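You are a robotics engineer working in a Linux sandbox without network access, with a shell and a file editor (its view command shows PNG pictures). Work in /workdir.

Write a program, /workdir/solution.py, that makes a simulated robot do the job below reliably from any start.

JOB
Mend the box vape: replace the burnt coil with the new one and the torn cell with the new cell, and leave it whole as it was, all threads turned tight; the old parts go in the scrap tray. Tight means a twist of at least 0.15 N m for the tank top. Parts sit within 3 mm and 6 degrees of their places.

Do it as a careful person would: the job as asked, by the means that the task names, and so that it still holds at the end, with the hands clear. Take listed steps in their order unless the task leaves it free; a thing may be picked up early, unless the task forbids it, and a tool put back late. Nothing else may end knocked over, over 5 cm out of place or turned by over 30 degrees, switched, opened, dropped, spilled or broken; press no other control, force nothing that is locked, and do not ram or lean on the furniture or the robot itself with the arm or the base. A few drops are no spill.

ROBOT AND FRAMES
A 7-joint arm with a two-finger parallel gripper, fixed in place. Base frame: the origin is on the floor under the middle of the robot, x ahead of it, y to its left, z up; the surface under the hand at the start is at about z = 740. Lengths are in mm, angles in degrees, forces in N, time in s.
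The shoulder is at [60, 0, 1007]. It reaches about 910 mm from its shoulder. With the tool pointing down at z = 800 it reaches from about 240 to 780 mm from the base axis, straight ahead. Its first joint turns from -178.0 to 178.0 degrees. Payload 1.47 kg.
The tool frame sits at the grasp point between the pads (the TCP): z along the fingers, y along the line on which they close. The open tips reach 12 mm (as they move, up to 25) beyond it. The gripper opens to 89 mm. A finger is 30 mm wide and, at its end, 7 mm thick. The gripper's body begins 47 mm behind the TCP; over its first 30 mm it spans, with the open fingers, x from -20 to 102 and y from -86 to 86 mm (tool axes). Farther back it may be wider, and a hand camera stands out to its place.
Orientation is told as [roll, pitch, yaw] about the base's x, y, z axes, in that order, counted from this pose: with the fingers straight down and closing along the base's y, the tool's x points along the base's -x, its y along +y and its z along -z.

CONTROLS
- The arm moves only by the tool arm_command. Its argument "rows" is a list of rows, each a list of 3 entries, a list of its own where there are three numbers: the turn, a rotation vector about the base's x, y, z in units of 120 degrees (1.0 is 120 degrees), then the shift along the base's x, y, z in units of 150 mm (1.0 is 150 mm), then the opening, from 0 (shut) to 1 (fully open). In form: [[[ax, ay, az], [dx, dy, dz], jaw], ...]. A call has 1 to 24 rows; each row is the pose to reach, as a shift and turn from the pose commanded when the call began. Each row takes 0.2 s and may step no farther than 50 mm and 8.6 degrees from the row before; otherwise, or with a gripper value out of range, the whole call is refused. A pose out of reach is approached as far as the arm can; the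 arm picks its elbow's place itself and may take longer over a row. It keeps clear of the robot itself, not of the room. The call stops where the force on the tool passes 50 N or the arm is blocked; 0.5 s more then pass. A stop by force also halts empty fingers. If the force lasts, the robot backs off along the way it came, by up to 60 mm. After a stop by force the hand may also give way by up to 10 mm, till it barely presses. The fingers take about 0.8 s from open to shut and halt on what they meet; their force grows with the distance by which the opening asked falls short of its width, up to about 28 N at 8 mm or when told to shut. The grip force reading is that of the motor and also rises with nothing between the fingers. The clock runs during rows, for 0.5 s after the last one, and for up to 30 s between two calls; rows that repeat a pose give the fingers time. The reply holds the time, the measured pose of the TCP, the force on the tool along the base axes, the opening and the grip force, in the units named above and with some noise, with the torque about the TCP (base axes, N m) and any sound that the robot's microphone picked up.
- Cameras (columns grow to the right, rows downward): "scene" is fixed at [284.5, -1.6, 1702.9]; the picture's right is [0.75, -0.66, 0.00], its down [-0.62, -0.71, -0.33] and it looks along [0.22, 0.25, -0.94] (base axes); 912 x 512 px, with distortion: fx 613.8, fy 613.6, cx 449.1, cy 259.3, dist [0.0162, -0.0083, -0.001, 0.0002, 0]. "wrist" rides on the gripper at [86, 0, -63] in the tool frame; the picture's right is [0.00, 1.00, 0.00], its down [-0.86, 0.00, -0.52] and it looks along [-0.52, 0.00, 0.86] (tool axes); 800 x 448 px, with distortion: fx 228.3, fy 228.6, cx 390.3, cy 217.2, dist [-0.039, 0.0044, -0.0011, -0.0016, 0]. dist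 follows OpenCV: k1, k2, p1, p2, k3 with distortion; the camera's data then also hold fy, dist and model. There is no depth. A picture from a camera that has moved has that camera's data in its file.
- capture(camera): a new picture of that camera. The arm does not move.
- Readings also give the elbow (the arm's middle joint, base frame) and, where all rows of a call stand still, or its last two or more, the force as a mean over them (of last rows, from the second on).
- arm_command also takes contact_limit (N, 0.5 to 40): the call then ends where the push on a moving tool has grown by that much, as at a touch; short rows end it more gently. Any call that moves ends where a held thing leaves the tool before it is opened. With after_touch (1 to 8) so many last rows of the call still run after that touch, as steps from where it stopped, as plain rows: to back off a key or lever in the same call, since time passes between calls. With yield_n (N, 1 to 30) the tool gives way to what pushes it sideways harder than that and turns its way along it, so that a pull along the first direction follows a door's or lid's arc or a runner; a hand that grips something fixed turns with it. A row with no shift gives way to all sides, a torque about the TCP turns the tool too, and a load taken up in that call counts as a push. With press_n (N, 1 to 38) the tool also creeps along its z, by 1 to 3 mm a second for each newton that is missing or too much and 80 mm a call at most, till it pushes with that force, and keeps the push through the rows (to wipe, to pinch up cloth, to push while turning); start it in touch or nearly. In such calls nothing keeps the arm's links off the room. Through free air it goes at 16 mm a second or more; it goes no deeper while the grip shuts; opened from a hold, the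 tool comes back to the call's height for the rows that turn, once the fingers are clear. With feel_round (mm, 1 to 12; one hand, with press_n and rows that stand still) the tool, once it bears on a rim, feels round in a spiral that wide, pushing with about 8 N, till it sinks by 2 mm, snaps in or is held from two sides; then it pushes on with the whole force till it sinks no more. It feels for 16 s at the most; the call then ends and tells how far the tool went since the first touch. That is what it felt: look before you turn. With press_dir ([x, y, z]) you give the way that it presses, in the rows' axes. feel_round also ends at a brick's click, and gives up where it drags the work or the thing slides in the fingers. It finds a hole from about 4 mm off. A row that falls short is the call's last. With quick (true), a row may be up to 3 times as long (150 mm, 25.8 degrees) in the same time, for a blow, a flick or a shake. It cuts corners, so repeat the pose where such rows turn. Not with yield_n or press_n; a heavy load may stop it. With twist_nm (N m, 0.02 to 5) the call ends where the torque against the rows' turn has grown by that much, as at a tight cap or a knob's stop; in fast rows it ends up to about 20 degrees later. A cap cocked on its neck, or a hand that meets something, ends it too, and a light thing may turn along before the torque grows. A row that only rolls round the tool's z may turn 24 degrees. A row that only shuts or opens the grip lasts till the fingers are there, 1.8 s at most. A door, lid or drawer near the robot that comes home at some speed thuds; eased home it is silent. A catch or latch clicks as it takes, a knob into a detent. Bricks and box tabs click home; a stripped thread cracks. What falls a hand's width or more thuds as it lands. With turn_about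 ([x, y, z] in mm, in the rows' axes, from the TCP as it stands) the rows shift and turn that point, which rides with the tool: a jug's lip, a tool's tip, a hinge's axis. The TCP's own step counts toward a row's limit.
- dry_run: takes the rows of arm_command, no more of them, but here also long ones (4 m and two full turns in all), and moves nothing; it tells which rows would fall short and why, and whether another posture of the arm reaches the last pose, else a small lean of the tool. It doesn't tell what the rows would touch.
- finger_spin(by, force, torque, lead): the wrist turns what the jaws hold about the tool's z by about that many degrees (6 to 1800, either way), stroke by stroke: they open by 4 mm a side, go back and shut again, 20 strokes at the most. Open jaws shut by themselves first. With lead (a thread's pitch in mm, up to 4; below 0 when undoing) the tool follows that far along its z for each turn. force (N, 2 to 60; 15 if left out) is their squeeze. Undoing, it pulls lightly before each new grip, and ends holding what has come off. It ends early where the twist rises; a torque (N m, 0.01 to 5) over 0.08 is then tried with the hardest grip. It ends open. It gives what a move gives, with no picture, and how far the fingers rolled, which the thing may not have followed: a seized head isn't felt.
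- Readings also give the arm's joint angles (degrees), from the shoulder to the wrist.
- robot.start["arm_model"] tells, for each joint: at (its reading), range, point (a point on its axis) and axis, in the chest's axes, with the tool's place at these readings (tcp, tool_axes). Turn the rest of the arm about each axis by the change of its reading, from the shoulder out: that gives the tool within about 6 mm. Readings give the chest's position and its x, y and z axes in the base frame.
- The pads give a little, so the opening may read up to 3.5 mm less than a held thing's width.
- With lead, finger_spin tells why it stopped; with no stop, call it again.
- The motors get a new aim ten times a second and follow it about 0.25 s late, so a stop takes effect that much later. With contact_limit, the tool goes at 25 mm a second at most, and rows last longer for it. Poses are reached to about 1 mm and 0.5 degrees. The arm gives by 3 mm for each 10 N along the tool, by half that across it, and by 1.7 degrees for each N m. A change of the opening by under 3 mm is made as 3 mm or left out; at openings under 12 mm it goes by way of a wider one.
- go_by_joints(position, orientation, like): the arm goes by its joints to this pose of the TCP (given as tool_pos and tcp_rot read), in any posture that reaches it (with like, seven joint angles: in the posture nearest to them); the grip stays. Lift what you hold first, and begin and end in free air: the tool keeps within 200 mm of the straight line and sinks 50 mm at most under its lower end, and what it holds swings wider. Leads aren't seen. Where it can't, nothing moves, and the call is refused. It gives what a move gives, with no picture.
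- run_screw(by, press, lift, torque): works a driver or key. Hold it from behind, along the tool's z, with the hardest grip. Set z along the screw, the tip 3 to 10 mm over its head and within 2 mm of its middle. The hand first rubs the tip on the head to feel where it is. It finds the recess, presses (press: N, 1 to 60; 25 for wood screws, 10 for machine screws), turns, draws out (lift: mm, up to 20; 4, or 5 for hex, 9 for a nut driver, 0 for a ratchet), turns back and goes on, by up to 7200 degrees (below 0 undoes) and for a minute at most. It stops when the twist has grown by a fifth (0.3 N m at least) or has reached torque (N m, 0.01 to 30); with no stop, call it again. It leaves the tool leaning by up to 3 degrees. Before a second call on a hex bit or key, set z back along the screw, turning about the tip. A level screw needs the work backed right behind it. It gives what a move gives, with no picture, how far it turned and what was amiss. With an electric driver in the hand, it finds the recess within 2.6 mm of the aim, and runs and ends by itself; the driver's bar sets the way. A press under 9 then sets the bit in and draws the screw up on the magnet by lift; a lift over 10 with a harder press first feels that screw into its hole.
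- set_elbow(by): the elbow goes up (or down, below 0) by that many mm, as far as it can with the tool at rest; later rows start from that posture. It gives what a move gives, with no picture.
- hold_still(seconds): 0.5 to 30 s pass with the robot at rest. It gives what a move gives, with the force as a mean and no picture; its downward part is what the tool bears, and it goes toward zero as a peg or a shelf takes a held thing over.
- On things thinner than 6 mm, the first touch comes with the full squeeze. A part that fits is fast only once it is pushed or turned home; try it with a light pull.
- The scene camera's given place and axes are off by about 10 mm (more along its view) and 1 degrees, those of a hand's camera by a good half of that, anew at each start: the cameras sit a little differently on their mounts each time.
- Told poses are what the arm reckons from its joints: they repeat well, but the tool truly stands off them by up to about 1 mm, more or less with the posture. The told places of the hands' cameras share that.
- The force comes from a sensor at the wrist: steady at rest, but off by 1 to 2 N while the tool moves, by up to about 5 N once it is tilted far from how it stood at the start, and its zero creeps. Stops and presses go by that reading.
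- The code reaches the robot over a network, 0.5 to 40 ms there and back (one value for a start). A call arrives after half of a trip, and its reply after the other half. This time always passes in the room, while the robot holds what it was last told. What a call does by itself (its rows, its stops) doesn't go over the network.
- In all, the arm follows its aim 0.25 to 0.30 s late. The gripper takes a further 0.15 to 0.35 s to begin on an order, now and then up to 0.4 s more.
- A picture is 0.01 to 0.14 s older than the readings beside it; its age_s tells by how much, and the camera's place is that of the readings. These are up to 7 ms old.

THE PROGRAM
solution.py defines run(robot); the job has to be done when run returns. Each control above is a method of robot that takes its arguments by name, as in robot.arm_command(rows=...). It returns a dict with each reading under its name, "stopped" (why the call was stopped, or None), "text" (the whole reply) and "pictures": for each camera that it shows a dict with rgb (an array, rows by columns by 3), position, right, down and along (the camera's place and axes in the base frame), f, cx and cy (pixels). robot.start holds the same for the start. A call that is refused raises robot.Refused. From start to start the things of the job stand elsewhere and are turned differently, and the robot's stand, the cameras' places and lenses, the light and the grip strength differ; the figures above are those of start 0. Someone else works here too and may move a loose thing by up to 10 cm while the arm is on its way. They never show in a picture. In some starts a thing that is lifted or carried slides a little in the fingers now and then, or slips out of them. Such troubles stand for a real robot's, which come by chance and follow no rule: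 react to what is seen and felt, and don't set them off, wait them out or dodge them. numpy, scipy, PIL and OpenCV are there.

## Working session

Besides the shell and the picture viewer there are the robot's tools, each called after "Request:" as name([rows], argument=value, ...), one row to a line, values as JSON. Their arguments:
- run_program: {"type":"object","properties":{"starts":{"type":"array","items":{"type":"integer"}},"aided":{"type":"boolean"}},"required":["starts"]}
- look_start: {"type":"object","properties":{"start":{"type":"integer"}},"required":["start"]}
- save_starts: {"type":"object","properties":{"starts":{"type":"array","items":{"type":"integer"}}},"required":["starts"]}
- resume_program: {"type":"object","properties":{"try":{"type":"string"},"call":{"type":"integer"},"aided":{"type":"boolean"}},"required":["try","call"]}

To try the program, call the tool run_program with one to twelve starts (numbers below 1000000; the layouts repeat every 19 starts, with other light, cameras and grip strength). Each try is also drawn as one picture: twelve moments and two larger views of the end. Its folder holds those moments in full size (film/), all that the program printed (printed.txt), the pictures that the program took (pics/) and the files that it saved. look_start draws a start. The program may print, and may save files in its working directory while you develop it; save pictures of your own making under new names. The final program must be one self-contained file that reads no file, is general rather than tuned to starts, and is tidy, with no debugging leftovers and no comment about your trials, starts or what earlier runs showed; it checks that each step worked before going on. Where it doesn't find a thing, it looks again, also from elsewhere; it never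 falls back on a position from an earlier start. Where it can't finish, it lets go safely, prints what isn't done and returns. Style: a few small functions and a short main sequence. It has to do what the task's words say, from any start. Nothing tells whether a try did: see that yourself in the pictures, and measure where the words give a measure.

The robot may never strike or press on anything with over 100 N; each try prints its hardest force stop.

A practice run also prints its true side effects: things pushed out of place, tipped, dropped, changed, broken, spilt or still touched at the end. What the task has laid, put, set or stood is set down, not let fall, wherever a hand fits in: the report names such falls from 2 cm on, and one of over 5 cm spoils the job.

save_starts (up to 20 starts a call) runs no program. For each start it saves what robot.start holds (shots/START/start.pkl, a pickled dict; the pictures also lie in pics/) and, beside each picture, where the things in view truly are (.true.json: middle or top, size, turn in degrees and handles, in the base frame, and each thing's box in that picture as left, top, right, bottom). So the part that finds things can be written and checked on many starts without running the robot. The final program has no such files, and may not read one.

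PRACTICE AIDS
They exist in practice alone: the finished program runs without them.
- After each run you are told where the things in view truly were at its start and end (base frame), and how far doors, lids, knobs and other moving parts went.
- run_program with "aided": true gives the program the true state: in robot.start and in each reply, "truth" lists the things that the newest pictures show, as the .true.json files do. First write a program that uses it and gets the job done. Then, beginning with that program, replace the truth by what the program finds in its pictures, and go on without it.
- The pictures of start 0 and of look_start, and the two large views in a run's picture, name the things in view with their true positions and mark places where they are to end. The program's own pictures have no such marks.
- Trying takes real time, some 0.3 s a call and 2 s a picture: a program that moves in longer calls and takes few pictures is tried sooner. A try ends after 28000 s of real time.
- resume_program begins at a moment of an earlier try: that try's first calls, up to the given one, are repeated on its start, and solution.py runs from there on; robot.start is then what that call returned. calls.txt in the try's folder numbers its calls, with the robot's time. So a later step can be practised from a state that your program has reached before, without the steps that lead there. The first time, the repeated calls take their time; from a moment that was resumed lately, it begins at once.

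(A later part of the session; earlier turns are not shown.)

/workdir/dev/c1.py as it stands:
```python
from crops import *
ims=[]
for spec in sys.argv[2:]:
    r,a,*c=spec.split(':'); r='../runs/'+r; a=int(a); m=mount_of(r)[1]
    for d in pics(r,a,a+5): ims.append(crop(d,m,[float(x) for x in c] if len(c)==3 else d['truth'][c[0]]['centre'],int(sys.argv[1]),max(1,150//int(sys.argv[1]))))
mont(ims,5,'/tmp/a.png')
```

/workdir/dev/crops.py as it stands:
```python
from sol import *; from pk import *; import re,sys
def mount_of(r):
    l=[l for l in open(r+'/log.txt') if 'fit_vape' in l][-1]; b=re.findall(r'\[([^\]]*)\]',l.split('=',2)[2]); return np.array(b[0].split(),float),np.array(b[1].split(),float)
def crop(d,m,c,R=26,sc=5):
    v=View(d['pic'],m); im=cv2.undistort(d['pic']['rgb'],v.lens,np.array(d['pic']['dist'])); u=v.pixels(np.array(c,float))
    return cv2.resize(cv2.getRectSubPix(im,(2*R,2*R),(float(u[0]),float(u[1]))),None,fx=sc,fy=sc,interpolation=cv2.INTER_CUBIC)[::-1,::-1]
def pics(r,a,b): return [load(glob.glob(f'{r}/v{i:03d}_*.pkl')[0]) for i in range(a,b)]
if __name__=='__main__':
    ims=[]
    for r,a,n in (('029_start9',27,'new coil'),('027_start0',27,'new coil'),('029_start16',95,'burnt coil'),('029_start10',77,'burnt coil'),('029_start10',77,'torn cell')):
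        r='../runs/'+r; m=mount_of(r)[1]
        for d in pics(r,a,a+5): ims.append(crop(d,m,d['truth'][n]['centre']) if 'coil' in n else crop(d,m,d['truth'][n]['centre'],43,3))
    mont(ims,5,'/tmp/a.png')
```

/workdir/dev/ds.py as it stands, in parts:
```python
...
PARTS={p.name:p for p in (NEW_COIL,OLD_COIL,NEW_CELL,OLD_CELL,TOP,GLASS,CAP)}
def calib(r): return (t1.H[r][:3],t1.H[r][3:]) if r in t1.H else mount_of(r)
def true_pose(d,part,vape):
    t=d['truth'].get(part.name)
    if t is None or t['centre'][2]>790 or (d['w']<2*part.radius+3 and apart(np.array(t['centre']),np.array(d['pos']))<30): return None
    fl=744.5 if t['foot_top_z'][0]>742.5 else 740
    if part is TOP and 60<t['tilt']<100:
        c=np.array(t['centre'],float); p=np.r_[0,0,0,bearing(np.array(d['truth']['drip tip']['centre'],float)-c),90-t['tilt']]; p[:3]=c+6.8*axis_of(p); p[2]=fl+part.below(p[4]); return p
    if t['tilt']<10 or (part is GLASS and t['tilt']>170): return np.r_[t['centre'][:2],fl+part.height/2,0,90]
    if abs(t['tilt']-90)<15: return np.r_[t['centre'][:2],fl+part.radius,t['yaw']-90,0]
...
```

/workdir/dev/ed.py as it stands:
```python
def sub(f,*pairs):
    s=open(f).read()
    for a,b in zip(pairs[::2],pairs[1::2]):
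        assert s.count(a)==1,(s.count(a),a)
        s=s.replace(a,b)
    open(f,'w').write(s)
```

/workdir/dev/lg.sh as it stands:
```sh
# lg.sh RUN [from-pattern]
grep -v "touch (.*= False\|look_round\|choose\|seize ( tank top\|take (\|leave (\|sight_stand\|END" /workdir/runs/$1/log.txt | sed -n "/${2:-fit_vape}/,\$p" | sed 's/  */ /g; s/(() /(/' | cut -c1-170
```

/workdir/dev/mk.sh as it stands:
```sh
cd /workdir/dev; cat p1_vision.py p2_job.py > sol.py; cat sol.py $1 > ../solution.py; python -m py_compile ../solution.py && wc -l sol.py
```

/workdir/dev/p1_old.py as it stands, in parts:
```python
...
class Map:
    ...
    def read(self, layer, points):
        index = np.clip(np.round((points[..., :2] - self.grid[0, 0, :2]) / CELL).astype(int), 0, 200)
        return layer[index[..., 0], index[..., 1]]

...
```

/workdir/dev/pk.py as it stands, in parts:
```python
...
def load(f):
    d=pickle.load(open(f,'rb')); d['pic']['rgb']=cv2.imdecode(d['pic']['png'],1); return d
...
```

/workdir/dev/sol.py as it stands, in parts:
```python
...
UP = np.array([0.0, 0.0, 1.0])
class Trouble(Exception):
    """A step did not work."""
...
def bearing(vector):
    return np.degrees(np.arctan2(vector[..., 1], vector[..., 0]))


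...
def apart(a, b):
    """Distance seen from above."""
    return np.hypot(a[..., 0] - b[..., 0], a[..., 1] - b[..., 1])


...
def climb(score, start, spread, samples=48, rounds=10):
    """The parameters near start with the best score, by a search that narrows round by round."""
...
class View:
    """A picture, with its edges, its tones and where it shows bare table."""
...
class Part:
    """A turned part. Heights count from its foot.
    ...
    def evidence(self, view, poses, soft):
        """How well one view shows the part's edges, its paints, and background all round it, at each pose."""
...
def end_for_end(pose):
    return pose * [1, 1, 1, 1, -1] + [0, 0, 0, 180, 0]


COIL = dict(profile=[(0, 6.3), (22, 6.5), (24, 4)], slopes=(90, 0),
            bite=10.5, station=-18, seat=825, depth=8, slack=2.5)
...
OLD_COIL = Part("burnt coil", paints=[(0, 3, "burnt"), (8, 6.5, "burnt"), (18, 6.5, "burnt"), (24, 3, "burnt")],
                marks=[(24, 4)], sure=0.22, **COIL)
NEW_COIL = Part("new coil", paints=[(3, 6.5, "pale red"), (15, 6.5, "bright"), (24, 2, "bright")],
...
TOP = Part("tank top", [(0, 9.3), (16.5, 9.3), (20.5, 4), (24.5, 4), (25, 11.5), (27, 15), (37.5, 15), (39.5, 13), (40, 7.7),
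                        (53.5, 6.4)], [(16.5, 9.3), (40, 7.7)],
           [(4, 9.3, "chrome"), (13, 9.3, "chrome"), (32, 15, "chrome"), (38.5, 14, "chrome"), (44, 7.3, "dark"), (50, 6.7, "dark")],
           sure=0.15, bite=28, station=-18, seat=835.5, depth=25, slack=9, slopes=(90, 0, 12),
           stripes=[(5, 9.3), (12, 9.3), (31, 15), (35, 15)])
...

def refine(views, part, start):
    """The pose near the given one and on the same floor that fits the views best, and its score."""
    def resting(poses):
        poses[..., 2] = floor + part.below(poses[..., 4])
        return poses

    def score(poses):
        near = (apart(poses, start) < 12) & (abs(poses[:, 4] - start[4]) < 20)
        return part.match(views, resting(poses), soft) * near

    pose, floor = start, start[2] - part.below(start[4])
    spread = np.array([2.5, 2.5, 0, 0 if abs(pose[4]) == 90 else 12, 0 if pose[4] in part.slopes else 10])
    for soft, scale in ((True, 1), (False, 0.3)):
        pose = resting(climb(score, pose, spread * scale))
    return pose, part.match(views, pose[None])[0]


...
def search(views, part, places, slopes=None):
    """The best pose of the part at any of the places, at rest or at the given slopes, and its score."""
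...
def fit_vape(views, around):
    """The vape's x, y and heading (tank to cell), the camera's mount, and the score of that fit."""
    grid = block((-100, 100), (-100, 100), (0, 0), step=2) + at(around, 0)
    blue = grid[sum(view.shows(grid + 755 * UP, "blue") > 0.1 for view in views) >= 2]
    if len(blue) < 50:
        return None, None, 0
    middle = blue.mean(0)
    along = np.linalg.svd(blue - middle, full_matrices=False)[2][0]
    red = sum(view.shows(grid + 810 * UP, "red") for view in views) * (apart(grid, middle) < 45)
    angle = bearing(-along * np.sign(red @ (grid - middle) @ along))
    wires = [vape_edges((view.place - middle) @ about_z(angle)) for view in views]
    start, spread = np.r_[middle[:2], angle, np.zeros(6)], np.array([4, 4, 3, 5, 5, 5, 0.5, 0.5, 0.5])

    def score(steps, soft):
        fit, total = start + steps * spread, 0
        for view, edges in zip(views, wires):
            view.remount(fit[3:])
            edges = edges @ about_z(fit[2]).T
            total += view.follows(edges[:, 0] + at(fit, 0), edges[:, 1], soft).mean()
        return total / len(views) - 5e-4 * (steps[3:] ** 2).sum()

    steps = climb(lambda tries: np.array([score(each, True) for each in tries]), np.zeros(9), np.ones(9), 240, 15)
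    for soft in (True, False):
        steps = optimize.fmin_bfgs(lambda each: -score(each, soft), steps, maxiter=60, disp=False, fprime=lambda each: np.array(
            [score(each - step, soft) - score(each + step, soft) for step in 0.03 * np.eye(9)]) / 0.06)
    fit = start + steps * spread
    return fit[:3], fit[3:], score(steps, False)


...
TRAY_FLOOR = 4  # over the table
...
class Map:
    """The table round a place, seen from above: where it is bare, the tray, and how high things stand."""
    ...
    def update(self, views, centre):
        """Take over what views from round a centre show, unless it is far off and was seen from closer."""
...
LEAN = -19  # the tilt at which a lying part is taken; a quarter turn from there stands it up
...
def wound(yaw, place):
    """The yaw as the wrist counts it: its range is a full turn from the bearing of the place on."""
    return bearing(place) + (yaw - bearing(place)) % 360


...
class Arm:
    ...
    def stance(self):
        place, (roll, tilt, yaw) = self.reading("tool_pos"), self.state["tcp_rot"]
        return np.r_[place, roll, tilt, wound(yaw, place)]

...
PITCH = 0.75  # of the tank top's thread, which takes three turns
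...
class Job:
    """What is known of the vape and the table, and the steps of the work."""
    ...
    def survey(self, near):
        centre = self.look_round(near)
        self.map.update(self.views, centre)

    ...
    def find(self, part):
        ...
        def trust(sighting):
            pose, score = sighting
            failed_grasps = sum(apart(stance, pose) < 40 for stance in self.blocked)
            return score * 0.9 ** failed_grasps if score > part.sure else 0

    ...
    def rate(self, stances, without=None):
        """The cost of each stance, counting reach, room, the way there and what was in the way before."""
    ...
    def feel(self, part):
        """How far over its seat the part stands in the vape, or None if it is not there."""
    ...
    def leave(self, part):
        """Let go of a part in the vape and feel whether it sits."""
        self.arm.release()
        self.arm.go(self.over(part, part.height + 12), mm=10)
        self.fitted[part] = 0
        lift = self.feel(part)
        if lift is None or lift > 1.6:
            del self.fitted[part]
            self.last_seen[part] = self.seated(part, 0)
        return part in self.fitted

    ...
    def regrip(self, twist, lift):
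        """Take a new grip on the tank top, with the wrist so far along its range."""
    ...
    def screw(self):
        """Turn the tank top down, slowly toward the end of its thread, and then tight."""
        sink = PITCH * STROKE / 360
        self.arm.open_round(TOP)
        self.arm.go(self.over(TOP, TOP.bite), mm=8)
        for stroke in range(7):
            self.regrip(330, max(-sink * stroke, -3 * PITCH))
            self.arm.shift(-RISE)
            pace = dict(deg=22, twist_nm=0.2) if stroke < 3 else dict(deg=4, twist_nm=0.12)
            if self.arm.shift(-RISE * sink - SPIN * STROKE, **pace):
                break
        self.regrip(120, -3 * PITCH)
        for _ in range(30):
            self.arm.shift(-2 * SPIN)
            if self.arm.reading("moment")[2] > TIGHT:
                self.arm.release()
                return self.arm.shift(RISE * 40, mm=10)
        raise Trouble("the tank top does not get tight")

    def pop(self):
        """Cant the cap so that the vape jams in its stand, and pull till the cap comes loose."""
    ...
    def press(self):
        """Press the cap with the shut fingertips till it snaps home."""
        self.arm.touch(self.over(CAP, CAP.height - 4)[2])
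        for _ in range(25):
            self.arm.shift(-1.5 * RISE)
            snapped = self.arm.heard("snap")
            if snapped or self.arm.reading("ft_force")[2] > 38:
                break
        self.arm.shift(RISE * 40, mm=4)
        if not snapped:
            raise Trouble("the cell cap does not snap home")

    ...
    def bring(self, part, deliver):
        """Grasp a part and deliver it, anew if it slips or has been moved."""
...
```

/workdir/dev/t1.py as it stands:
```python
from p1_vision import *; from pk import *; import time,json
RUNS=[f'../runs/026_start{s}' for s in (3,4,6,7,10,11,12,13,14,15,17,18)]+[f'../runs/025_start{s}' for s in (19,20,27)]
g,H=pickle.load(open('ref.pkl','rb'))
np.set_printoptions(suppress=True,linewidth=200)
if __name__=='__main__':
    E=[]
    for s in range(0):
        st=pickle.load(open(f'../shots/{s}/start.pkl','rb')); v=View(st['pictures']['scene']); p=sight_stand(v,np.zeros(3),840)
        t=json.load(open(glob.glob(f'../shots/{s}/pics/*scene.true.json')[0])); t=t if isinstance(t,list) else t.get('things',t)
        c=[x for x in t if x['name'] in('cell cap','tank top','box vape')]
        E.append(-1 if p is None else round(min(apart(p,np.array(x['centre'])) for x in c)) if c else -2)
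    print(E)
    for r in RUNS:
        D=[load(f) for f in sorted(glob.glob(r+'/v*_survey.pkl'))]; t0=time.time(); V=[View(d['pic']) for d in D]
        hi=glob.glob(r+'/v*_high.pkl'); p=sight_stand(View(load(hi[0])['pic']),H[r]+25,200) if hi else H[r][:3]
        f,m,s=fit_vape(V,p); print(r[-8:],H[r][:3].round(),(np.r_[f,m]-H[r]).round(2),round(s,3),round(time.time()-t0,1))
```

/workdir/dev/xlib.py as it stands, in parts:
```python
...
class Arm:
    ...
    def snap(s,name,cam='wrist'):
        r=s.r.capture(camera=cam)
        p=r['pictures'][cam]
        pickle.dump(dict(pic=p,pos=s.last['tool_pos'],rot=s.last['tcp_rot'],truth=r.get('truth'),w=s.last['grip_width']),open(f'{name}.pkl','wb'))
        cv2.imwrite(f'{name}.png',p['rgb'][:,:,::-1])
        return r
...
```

```bash
cd /workdir/dev; grep -n "DROP\|LOST\|MOVED" ../runs/043_start7/log.txt | sed 's/  */ /g'| cut -c1-170;  sh lg.sh 043_start7 "bring ( tank top seat" | grep -v "search.* 0\.0[0-7])\|refine\|pick (" | cut -c1-150 | head -44
```

```text
52:#170 t=309.3 v47 MOVED new coil [394.0, 144.0, 752.0] -> [396.0, 80.0, 752.0] tilt 0 yaw 48.0 54.0 w 26.5 tcp [394.2 144.6 799.3]
83:#230 t=418.4 v65 DROP ('tank glass', 'seat') [609. 28. 879. 0. -0. 193.]
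84:#232 t=420.5 v65 MOVED tank glass [596.0, -194.0, 758.0] -> [483.0, -264.0, 755.0] tilt 90 yaw -143.0 88.0 w 0.0 tcp [579.3 30.7 894.2]
155:#363 t=697.5 v100 LOST tank top [654.0, 32.0, 754.0] tilt 78 tcp [619.2 70.4 876.9]
156:#364 t=701.1 v100 MOVED tank top [654.0, 32.0, 754.0] -> [723.0, 34.0, 754.0] tilt 78 yaw 19.0 -162.0 w 0.0 tcp [603.5 87.9 929.7]
#344 t=661.0 v94 >> bring ( tank top seat)
#355 t=677.3 v99 search (tank top [56]) = ([656.3 54.7 766.8 0. 90. ] 0.46) err [0.3 0.7 6.8] tilt 0
#356 t=682.2 v99 grasp_for ( tank top [656.3 54.7 766.8 0. 90. ]) = [656.3 54.7 793. 0. 0. 184.8] 
#361 t=694.5 v100 >> seat ( tank top)
#363 t=697.5 v100 STOP stopped in row 7: the held thing left the tool; the commanded pose is now the measured one [619.2, 70.4, 876.9] [0.1, -0.3, 0.1
#363 t=697.5 v100 LOST tank top [654.0, 32.0, 754.0] tilt 78 tcp [619.2 70.4 876.9]
#364 t=701.1 v100 MOVED tank top [654.0, 32.0, 754.0] -> [723.0, 34.0, 754.0] tilt 78 yaw 19.0 -162.0 w 0.0 tcp [603.5 87.9 929.7]
#374 t=715.1 v105 search (tank top [2513]) = ([710.5 38.6 754.7 122.1 12. ] 0.15) err [-12.5 4.6 0.7] tilt 78
#384 t=738.5 v110 search (tank top [128]) = ([726.2 28.6 755. 305.1 0. ] 0.14) err [ 3.2 -5.4 1. ] tilt 78
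#384 t=738.5 v110 search (tank top [2627]) = ([743.7 -4.8 754.7 111.9 12. ] 0.08) err [ 20.7 -38.8 0.7] tilt 78
#394 t=762.0 v115 search (tank top [81]) = ([723.3 16.5 754.7 134.5 12. ] 0.12) err [ 0.3 -17.5 0.7] tilt 78
#394 t=762.0 v115 search (tank top [2526]) = ([ 774.3 -182.6 754.7 85.9 12. ] 0.10) err [ 51.3 -216.6 0.7] tilt 78
#414 t=812.3 v125 search (tank top [2211]) = ([474. 171.1 754.7 187.1 12. ] 0.12) err [-249. 137.1 0.7] tilt 78
#424 t=835.4 v130 search (tank top [295]) = ([480. 168.3 759. 0.4 0. ] 0.10) err [-243. 134.3 5. ] tilt 78
#424 t=835.4 v130 search (tank top [1913]) = ([757.4 164. 755. 6.9 0. ] 0.10) err [ 34.4 130. 1. ] tilt 78
#434 t=859.1 v135 search (tank top [127]) = ([746.8 161.3 754.7 26.4 12. ] 0.08) err [ 23.8 127.3 0.7] tilt 78
#434 t=859.1 v135 search (tank top [1691]) = ([501. 172.2 755. 187.8 0. ] 0.10) err [-222. 138.2 1. ] tilt 78
#444 t=883.2 v140 search (tank top [2115]) = ([ 196.3 -284.8 755. 273.2 0. ] 0.08) err [-526.7 -318.8 1. ] tilt 78
#454 t=908.5 v145 search (tank top [653]) = ([ 517.4 -389.3 755. -6.8 0. ] 0.14) err [-205.6 -423.3 1. ] tilt 78
#464 t=931.0 v150 search (tank top [304]) = ([ 487. -359.9 766.8 0. 90. ] 0.08) err [-236. -393.9 12.8] tilt 78
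#474 t=953.8 v155 search (tank top [2230]) = ([724.8 127.1 755. 75.2 0. ] 0.11) err [ 1.8 93.1 1. ] tilt 78
#484 t=978.9 v160 search (tank top [1638]) = ([501.7 170.7 754.7 -4.9 12. ] 0.10) err [-221.3 136.7 0.7] tilt 78
#494 t=1000.1 v165 search (tank top [255]) = ([497.9 173.2 755. 185.7 0. ] 0.09) err [-225.1 139.2 1. ] tilt 78
#494 t=1000.1 v165 search (tank top [1619]) = ([799.6 170.5 755. -0.4 0. ] 0.10) err [ 76.6 136.5 1. ] tilt 78
#514 t=1041.8 v175 search (tank top [1585]) = ([ 773.3 -179.7 754.7 95.5 12. ] 0.09) err [ 50.3 -213.7 0.7] tilt 78
#524 t=1062.1 v180 search (tank top [106]) = ([ 769.2 -177.5 754.7 85.1 12. ] 0.10) err [ 46.2 -211.5 0.7] tilt 78
#524 t=1062.1 v180 search (tank top [1320]) = ([ 774.5 -224.6 754.7 88.5 12. ] 0.08) err [ 51.5 -258.6 0.7] tilt 78
#534 t=1081.2 v185 search (tank top [1213]) = ([726.5 88.9 755. 104.2 0. ] 0.09) err [ 3.5 54.9 1. ] tilt 78
#535 t=1088.0 v185 LAST time: 1088.0 | tool_pos: [641.0, -197.9, 930.4] | tcp_rot: [-0.1, -0.1, -51.7] | ft_force: [-0.1, -0.3, -0.2] | mean force: [-
```

```bash
cd /workdir/dev; python c1.py 40 "043_start7:105:tank top" "043_start7:110:tank top" "043_start18:42:burnt coil"; cat > t23.py <<'E'
from ds import *
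np.set_printoptions(suppress=True,precision=2,linewidth=200)
for r,a,P in (('043_start7',105,TOP),('043_start7',110,TOP),('043_start18',42,OLD_COIL)):
    r='../runs/'+r; vape,m=calib(r); D=pics(r,a,a+5); V=[View(d['pic'],m) for d in D]; print(np.array([d['pos'] for d in D]).round().tolist())
    tp=true_pose(D[-1],P,vape)
    for q in (tp,end_for_end(tp))[:1+(P is not TOP)]:
        p,s=refine(V,P,q.copy()); print(q,p,s); print(np.array([P.evidence(v,p[None],False) for v in V])[:,:,0].T)
E
python t23.py
```

```text
[[670.0, 9.0, 930.0], [709.0, 23.0, 930.0], [684.0, 30.0, 930.0], [708.0, 40.0, 931.0], [668.0, 49.0, 929.0]]
[726.62  28.42 754.66 -56.98  12.  ] [726.3   28.22 754.66 -58.02  12.  ] 0.17418217765717148
[[0.18 0.2  0.29 0.32 0.27]
 [0.71 0.67 0.72 0.68 0.72]
 [0.47 0.45 0.48 0.48 0.4 ]]
[[670.0, 14.0, 930.0], [709.0, 2.0, 929.0], [683.0, -6.0, 930.0], [708.0, -15.0, 930.0], [670.0, -26.0, 930.0]]
[726.62  28.42 754.66 -56.98  12.  ] [726.7   28.1  754.66 -57.65  12.  ] 0.18641754821726317
[[0.3  0.25 0.33 0.29 0.2 ]
 [0.75 0.7  0.68 0.71 0.75]
 [0.41 0.52 0.51 0.45 0.44]]
[[571.0, -9.0, 930.0], [610.0, -24.0, 931.0], [584.0, -30.0, 930.0], [608.0, -39.0, 930.0], [570.0, -49.0, 930.0]]
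[ 547.   -37.   746.5 -172.     0. ] [ 545.84  -37.39  746.5  -171.1     0.  ] 0.1588307711777753
[[0.18 0.3  0.3  0.38 0.18]
 [0.65 0.68 0.62 0.62 0.65]
 [0.34 0.69 0.3  0.31 0.29]]
[547.  -37.  746.5   8.    0. ] [544.47 -36.95 746.5    8.24   0.  ] 0.20062136905664382
[[0.26 0.19 0.12 0.19 0.16]
 [0.65 0.62 0.65 0.61 0.58]
 [0.67 0.8  0.71 0.59 0.5 ]]
```

View /tmp/a.png

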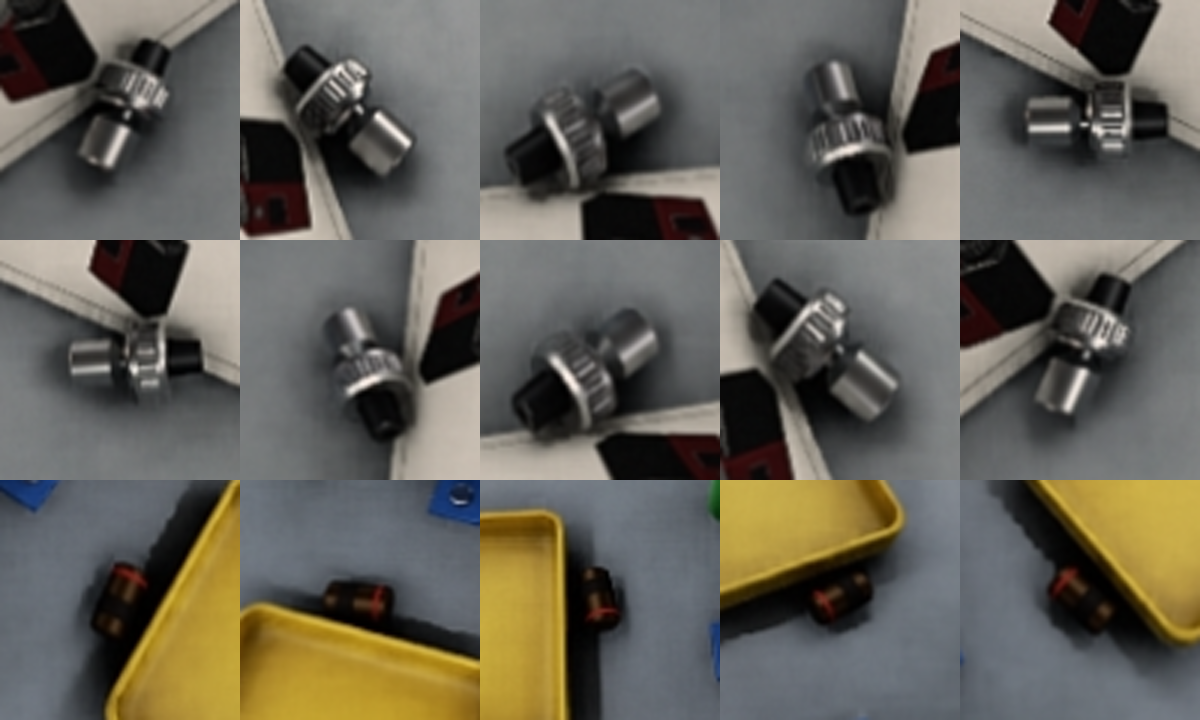

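```bash
cd /workdir/dev; cat > e27.py <<'E'
from ed import sub
sub('p1_vision.py','marks=[(24, 4)], sure=0.22','marks=[(24, 4)], sure=0.19')
sub('p2_job.py','if score > part.sure else 0','if score > 0.8 * part.sure else 0')
E
python e27.py; sh mk.sh; cat > mkres.py <<'E'
# mkres.py RUN CALL PART DELIVER : program that goes on from a moment of a try
from ds import *
r='../runs/'+sys.argv[1]; call=int(sys.argv[2]); vape,m=calib(r); T={}
for row in pickle.load(open(r+'/trace.pkl','rb')):
    if row[0]<=call: T.update(row[9])
N={'tank top':'TOP','tank glass':'GLASS','cell cap':'CAP','burnt coil':'OLD_COIL','torn cell':'OLD_CELL','new coil':'NEW_COIL','new cell':'NEW_CELL'}
fit=[N[n] for n in N if n in T and T[n][0][2]>795 and N[n]!=sys.argv[3]]
seen={N[n]:[*T[n][0][:2],740+PARTS[n].height/2,0,90] for n in N if n in T and T[n][0][2]<795 and N[n]!=sys.argv[3]}
code=f'''
def run(robot):
    job=Job(robot); job.vape=np.array({vape.tolist()}); job.mount=np.array({m.tolist()}); job.map=Map(job.vape)
    job.fitted={{{",".join(f+":0" for f in fit)}}}; job.last_seen={{{",".join(f"{k}:np.array({v})" for k,v in seen.items())}}}
    job.last_seen[{sys.argv[3]}]=np.r_[job.arm.stance[:3],0,90]; job.arm.opening=job.arm.state["grip_width"]
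    job.survey(job.vape); job.bring({sys.argv[3]},job.{sys.argv[4]}); print("done")
'''
open('../solution.py','w').write(open('sol.py').read()+code+open('spy.py').read())
E
python mkres.py 043_start7 363 TOP seat; sed -n '360,366p' ../runs/043_start7/calls.txt | cut -c1-100
```

```text
1110 sol.py
360 693.0 s arm_command
361 694.5 s arm_command
362 695.5 s arm_command
363 697.5 s arm_command
364 701.1 s arm_command
365 703.1 s arm_command
366 703.1 s capture
```

Request:
resume_program(try="043_start7", call=363, aided=true)

```text
start 7: the program ran to its end; ended at 1240 s after 242 calls; force stops 0; side effects: none; picture: runs/044_start7/film.png
truly, at the start (base frame, mm): new coil middle [394.0, 144.0, 752.0], turned 48.0 degrees; tank glass middle [570.0, 93.0, 845.0], turned -90.0 degrees; new cell middle [507.0, -82.0, 772.0], turned -104.0 degrees; tank top middle [570.0, 93.0, 853.0], turned -90.0 degrees; drip tip middle [570.0, 93.0, 878.0], turned -90.0 degrees; cell cap middle [570.0, 57.0, 831.0], turned -90.0 degrees; scrap top [488.0, 99.0, 744.0], turned -87.0 degrees; spares holder middle [540.0, 245.0, 753.0], turned -90.0 degrees; box vape middle [570.0, 75.0, 790.0], turned -90.0 degrees; scrap tray middle [488.0, 99.0, 750.0], turned -87.0 degrees
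truly, at the end (base frame, mm): tank glass middle [570.0, 92.0, 845.0], turned 75.0 degrees; new cell middle [507.0, -82.0, 772.0], turned -104.0 degrees; tank top middle [570.0, 92.0, 855.0], turned -101.0 degrees; drip tip middle [570.0, 92.0, 880.0], turned -101.0 degrees; cell cap middle [570.0, 56.0, 831.0], turned -90.0 degrees; burnt coil middle [481.0, 102.0, 756.0], turned 152.0 degrees; scrap top [488.0, 99.0, 744.0], turned -87.0 degrees; box vape middle [570.0, 74.0, 790.0], turned -90.0 degrees; scrap tray middle [488.0, 99.0, 750.0], turned -87.0 degrees; spares holder middle [540.0, 245.0, 753.0], turned -90.0 degrees; vape leaflet middle [847.0, -42.0, 873.0], turned -83.0 degrees; thumb nut middle [550.0, -290.0, 747.0], turned -90.0 degrees; thumb nut middle [610.0, -290.0, 747.0], turned -90.0 degrees; thumb nut middle [489.0, -293.0, 747.0], turned -87.0 degrees; thumb nut middle [670.0, -290.0, 747.0], turned -90.0 degrees
done
```

```bash
cd /workdir/dev; sh mk.sh; python -m pyflakes sol.py 2>&1 | head; awk 'length>120{print FILENAME": "FNR": "length}' p1_vision.py p2_job.py | tr '\n' ';'; echo; python - <<'E'
import re,ast,collections
s=open('sol.py').read(); words=collections.Counter(re.findall(r'[A-Za-z_]\w*',s))
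t=ast.parse(s); names=set()
for n in ast.walk(t):
    if isinstance(n,(ast.FunctionDef,ast.ClassDef)): names.add(n.name)
    if isinstance(n,ast.Name) and isinstance(n.ctx,ast.Store): names.add(n.id)
    if isinstance(n,ast.Attribute) and isinstance(n.ctx,ast.Store): names.add(n.attr)
    if isinstance(n,ast.alias): names.add((n.asname or n.name))
print([n for n in names if words[n]<2])
import sol
print([p for p in sol.PAINTS if s.count('"'+p+'"')<2])
print(sorted([(n.end_lineno-n.lineno+1,n.name) for n in ast.walk(t) if isinstance(n,ast.FunctionDef)])[-8:])
E
awk 'length>120' sol.py
```

```text
1110 sol.py
python3.13: No module named pyflakes
p1_vision.py: 194: 127;p1_vision.py: 245: 123;p1_vision.py: 277: 123;p1_vision.py: 280: 125;p1_vision.py: 282: 133;p1_vision.py: 286: 123;p1_vision.py: 287: 121;p1_vision.py: 288: 126;p1_vision.py: 322: 123;p1_vision.py: 391: 128;p1_vision.py: 451: 128;p2_job.py: 414: 121;p2_job.py: 424: 124;
[]
['pale pink', 'pale green']
[(18, 'travel'), (22, '__init__'), (23, 'go'), (26, 'grasps'), (26, 'run'), (27, 'fit_vape'), (27, 'update'), (32, 'find')]
    def __init__(self, name, profile, marks, paints, sure, bite, station, seat, depth, slack, slopes=(90, -90, 0), stripes=()):
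        spots, seen = (each.reshape(len(poses), len(self.spots) // 12, -1) for each in (spots, self.spots_seen[row, some]))
OLD_CELL, NEW_CELL = (Part(name, paints=[(0, 4, wrap), (5, 9, wrap), (25, 9, wrap), (42, 9, wrap), (65, 8, "pale " + wrap),
TOP = Part("tank top", [(0, 9.3), (16.5, 9.3), (20.5, 4), (24.5, 4), (25, 11.5), (27, 15), (37.5, 15), (39.5, 13), (40, 7.7),
           [(4, 9.3, "chrome"), (13, 9.3, "chrome"), (32, 15, "chrome"), (38.5, 14, "chrome"), (44, 7.3, "dark"), (50, 6.7, "dark")],
             [(0, 7, "glass"), (0, 13.5, "rim"), (8, 15, "glass"), (22, 15, "glass"), (30, 13.5, "rim"), (30, 7, "glass")],
             sure=0.26, bite=9, station=-18, seat=830, depth=19, slack=1.6, slopes=(90, 0), stripes=[(10, 15), (20, 15)])
CAP = Part("cell cap", [(0, 13.4), (18.5, 14), (21, 12)], [(0, 10)], [(0, 6, "hollow"), (9, 13.7, "black"), (21, 6, "gloss")],
    rests = [(angle, slope) for slope in slopes or part.slopes for angle in range(0, 360, 360 if abs(slope) == 90 else 30)]
        steps = optimize.fmin_bfgs(lambda each: -score(each, soft), steps, maxiter=60, disp=False, fprime=lambda each: np.array(
        return np.vstack([self.grid[squares & (self.plates < 0.7)], self.grid[squares & (self.plates > 0.2)] + TRAY_FLOOR * UP])
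            again = np.c_[spots[best] + 30 * UP, np.tile([0, LEAN], (len(best), 1)), wound(bearing(axes) + 180, stances)]
            if down and apart(self.arm.stance, stance) < 5 and self.arm.stance[2] < stance[2] + slack + abs(stance[4]) / 20:
```

```bash
cd /workdir/dev; python - <<'E'
import glob,re,pickle,numpy as np,collections
F=collections.defaultdict(list); snap=[]; pop=[]; npop=[]; strokes=[]; tight=[]; fmax=[]
for r in sorted(glob.glob('../runs/03[4-9]*')+glob.glob('../runs/04[1-3]*')):
    L=open(r+'/log.txt').read(); T={t[0]:t for t in pickle.load(open(r+'/trace.pkl','rb'))}
    for m in re.finditer(r'feel \( ([a-z ]+)\) = (-?[\d.]+)',L): F[m[1]].append(float(m[2]))
    fmax.append(max(np.linalg.norm(t[6]) for t in T.values()))
    m=re.search(r'#(\d+) \S+ \S+ heard:.*snap',L)
    if m: snap.append(T[int(m[1])-1][6][2])
    m=re.search(r'#(\d+) \S+ \S+ heard:.*pop',L); k=re.search(r'#(\d+) \S+ \S+ >> pop',L)
    if m: pop.append(T[int(m[1])-1][6][2]); npop.append(int(m[1])-int(k[1]))
    a=re.search(r'#(\d+) \S+ \S+ >> screw',L); b=re.search(r'#(\d+) \S+ \S+ screw \(',L)
    if b: strokes.append(L[a.end():b.start()].count('seize')-1); tight.append(T[int(b[1])-2][7][2])
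P=lambda v:np.percentile(v,[0,5,50,95,100]).round(2)
for k,v in F.items(): print(k,len(v),P(v))
print('snap',len(snap),P(snap),'pop',P(pop),P(npop),'strokes',collections.Counter(strokes),'tight',P(tight),'fmax',P(fmax))
E
```

```text
new coil 75 [-1.9  -1.53 -0.8  -0.04  0.5 ]
tank glass 71 [-2.   -1.35 -0.7   0.25  0.6 ]
tank top 67 [-1.1  -0.87 -0.3   0.6   0.9 ]
new cell 62 [-1.6  -1.39 -0.7   0.1   0.5 ]
cell cap 59 [-1.3  -0.81 -0.4   0.41  0.8 ]
torn cell 3 [-1.   -0.99 -0.9  -0.63 -0.6 ]
snap 59 [10.1  11.07 16.8  23.92 25.6 ] pop [-5.6  -5.28 -4.25 -3.4  -3.2 ] [12.   12.   13.   14.85 16.  ] strokes Counter({4: 64}) tight [0.29 0.29 0.31 0.34 0.35] fmax [ 1.42  1.77 14.96 26.31 29.09]
```

```bash
cd /workdir/dev; cat > e28.py <<'E'
from ed import sub
s=open('p1_vision.py').read()
a=s.index('COIL = dict('); b=s.index('def refine(views')
s=s[:a]+'''def cell(name, wrap):
    return Part(name, sure=0.17, bite=51.5, station=18, seat=771, depth=49, slack=6,
                profile=[(0, 9), (65, 9)], marks=[(65, 6.8), (65, 3.7)],
                paints=[(0, 4, wrap), (5, 9, wrap), (25, 9, wrap), (42, 9, wrap),
                        (65, 8, "pale " + wrap), (65, 5.3, "white")])


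def coil(name, **looks):
    return Part(name, sure=0.19, bite=10.5, station=-18, seat=825, depth=8, slack=2.5, slopes=(90, 0),
                profile=[(0, 6.3), (22, 6.5), (24, 4)], **looks)


OLD_CELL = cell("torn cell", "pink")
NEW_CELL = cell("new cell", "green")
OLD_COIL = coil("burnt coil", marks=[(24, 4)],
                paints=[(0, 3, "burnt"), (8, 6.5, "burnt"), (18, 6.5, "burnt"), (24, 3, "burnt")])
NEW_COIL = coil("new coil", marks=[(11.5, 6.5), (18.5, 6.5), (24, 4)], stripes=[(8, 6.3)],
                paints=[(3, 6.5, "pale red"), (15, 6.5, "bright"), (24, 2, "bright")])
TOP = Part("tank top", sure=0.15, bite=28, station=-18, seat=835.5, depth=25, slack=9, slopes=(90, 0, 12),
           profile=[(0, 9.3), (16.5, 9.3), (20.5, 4), (24.5, 4), (25, 11.5), (27, 15), (37.5, 15), (39.5, 13),
                    (40, 7.7), (53.5, 6.4)],
           marks=[(16.5, 9.3), (40, 7.7)], stripes=[(5, 9.3), (12, 9.3), (31, 15), (35, 15)],
           paints=[(4, 9.3, "chrome"), (13, 9.3, "chrome"), (32, 15, "chrome"), (38.5, 14, "chrome"),
                   (44, 7.3, "dark"), (50, 6.7, "dark")])
GLASS = Part("tank glass", sure=0.26, bite=9, station=-18, seat=830, depth=19, slack=1.6, slopes=(90, 0),
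             profile=[(0, 15), (30, 15)], marks=[(0, 12), (30, 12), (30, 15)], stripes=[(10, 15), (20, 15)],
             paints=[(0, 7, "glass"), (0, 13.5, "rim"), (8, 15, "glass"), (22, 15, "glass"),
                     (30, 13.5, "rim"), (30, 7, "glass")])
CAP = Part("cell cap", sure=0.3, bite=4, station=18, seat=821, depth=15, slack=5,
           profile=[(0, 13.4), (18.5, 14), (21, 12)], marks=[(0, 10)], stripes=[(12, 14), (16, 14)],
           paints=[(0, 6, "hollow"), (9, 13.7, "black"), (21, 6, "gloss")])


'''+s[b:]
open('p1_vision.py','w').write(s)
sub('p1_vision.py',
'''station, seat, depth, slack, slopes=(90, -90, 0), stripes=()):''','''station, seat, depth, slack,
                 slopes=(90, -90, 0), stripes=()):''',
'''        spots, seen = (each.reshape(len(poses), len(self.spots) // 12, -1) for each in (spots, self.spots_seen[row, some]))
''','''        rings = (len(poses), len(self.spots) // 12, -1)
        spots, seen = spots.reshape(rings), self.spots_seen[row, some].reshape(rings)
''',
'''    rests = [(angle, slope) for slope in slopes or part.slopes for angle in range(0, 360, 360 if abs(slope) == 90 else 30)]
''','''    rests = [(angle, slope) for slope in slopes or part.slopes
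             for angle in range(0, 360, 360 if abs(slope) == 90 else 30)]
''',
'''    steps = climb(lambda tries''','''    def slope(steps, soft):
        return np.array([score(steps + step, soft) - score(steps - step, soft) for step in 0.03 * np.eye(9)]) / 0.06

    steps = climb(lambda tries''',
'''        steps = optimize.fmin_bfgs(lambda each: -score(each, soft), steps, maxiter=60, disp=False, fprime=lambda each: np.array(
            [score(each - step, soft) - score(each + step, soft) for step in 0.03 * np.eye(9)]) / 0.06)
''','''        steps = optimize.fmin_bfgs(lambda each: -score(each, soft), steps, lambda each: -slope(each, soft),
                                   maxiter=60, disp=False)
''',
'''        return np.vstack([self.grid[squares & (self.plates < 0.7)], self.grid[squares & (self.plates > 0.2)] + TRAY_FLOOR * UP])
''','''        return np.vstack([self.grid[squares & (self.plates < 0.7)],
                          self.grid[squares & (self.plates > 0.2)] + TRAY_FLOOR * UP])
''')
sub('p2_job.py',
'''            again = np.c_[spots[best] + 30 * UP, np.tile([0, LEAN], (len(best), 1)), wound(bearing(axes) + 180, stances)]
            costs += self.rate(again) / 2
''','''            yaws = wound(bearing(axes) + 180, stances)
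            costs += self.rate(np.c_[spots[best] + 30 * UP, np.tile([0, LEAN], (len(best), 1)), yaws]) / 2
''',
'''            if down and apart(self.arm.stance, stance) < 5 and self.arm.stance[2] < stance[2] + slack + abs(stance[4]) / 20:
''','''            aside, above = apart(self.arm.stance, stance), self.arm.stance[2] - stance[2]
            if down and aside < 5 and above < slack + abs(stance[4]) / 20:
''',
'''        lift = self.feel(part)
        if lift is None or lift > 1.6:
''','''        lift = self.fitted[part] = self.feel(part)
        if lift is None or lift > 1.6:
''',
'''        self.regrip(120, -3 * PITCH)
        for _ in range(30):
''','''        self.tighten()
        lift = self.feel(TOP)
        if lift is not None and lift > self.fitted[TOP] - PITCH:
            raise Trouble("the tank top jams before it is down")

    def tighten(self):
        """Turn the tank top on in small steps till the twist is well over what the job asks."""
        self.regrip(120, -3 * PITCH)
        for _ in range(30):
''',
'''[2] > 38:''','''[2] > 41:''')
E
python e28.py; sh mk.sh spy.py; awk 'length>120' sol.py; python - <<'E'
import sol,ok_043,numpy as np
for n in 'OLD_CELL NEW_CELL OLD_COIL NEW_COIL TOP GLASS CAP'.split():
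    a,b=vars(getattr(sol,n)),vars(getattr(ok_043,n)); print(n,[k for k in a if not np.array_equal(a[k],b[k])])
E
```

```text
1135 sol.py
OLD_CELL []
NEW_CELL []
OLD_COIL ['sure']
NEW_COIL []
TOP []
GLASS []
CAP []
```

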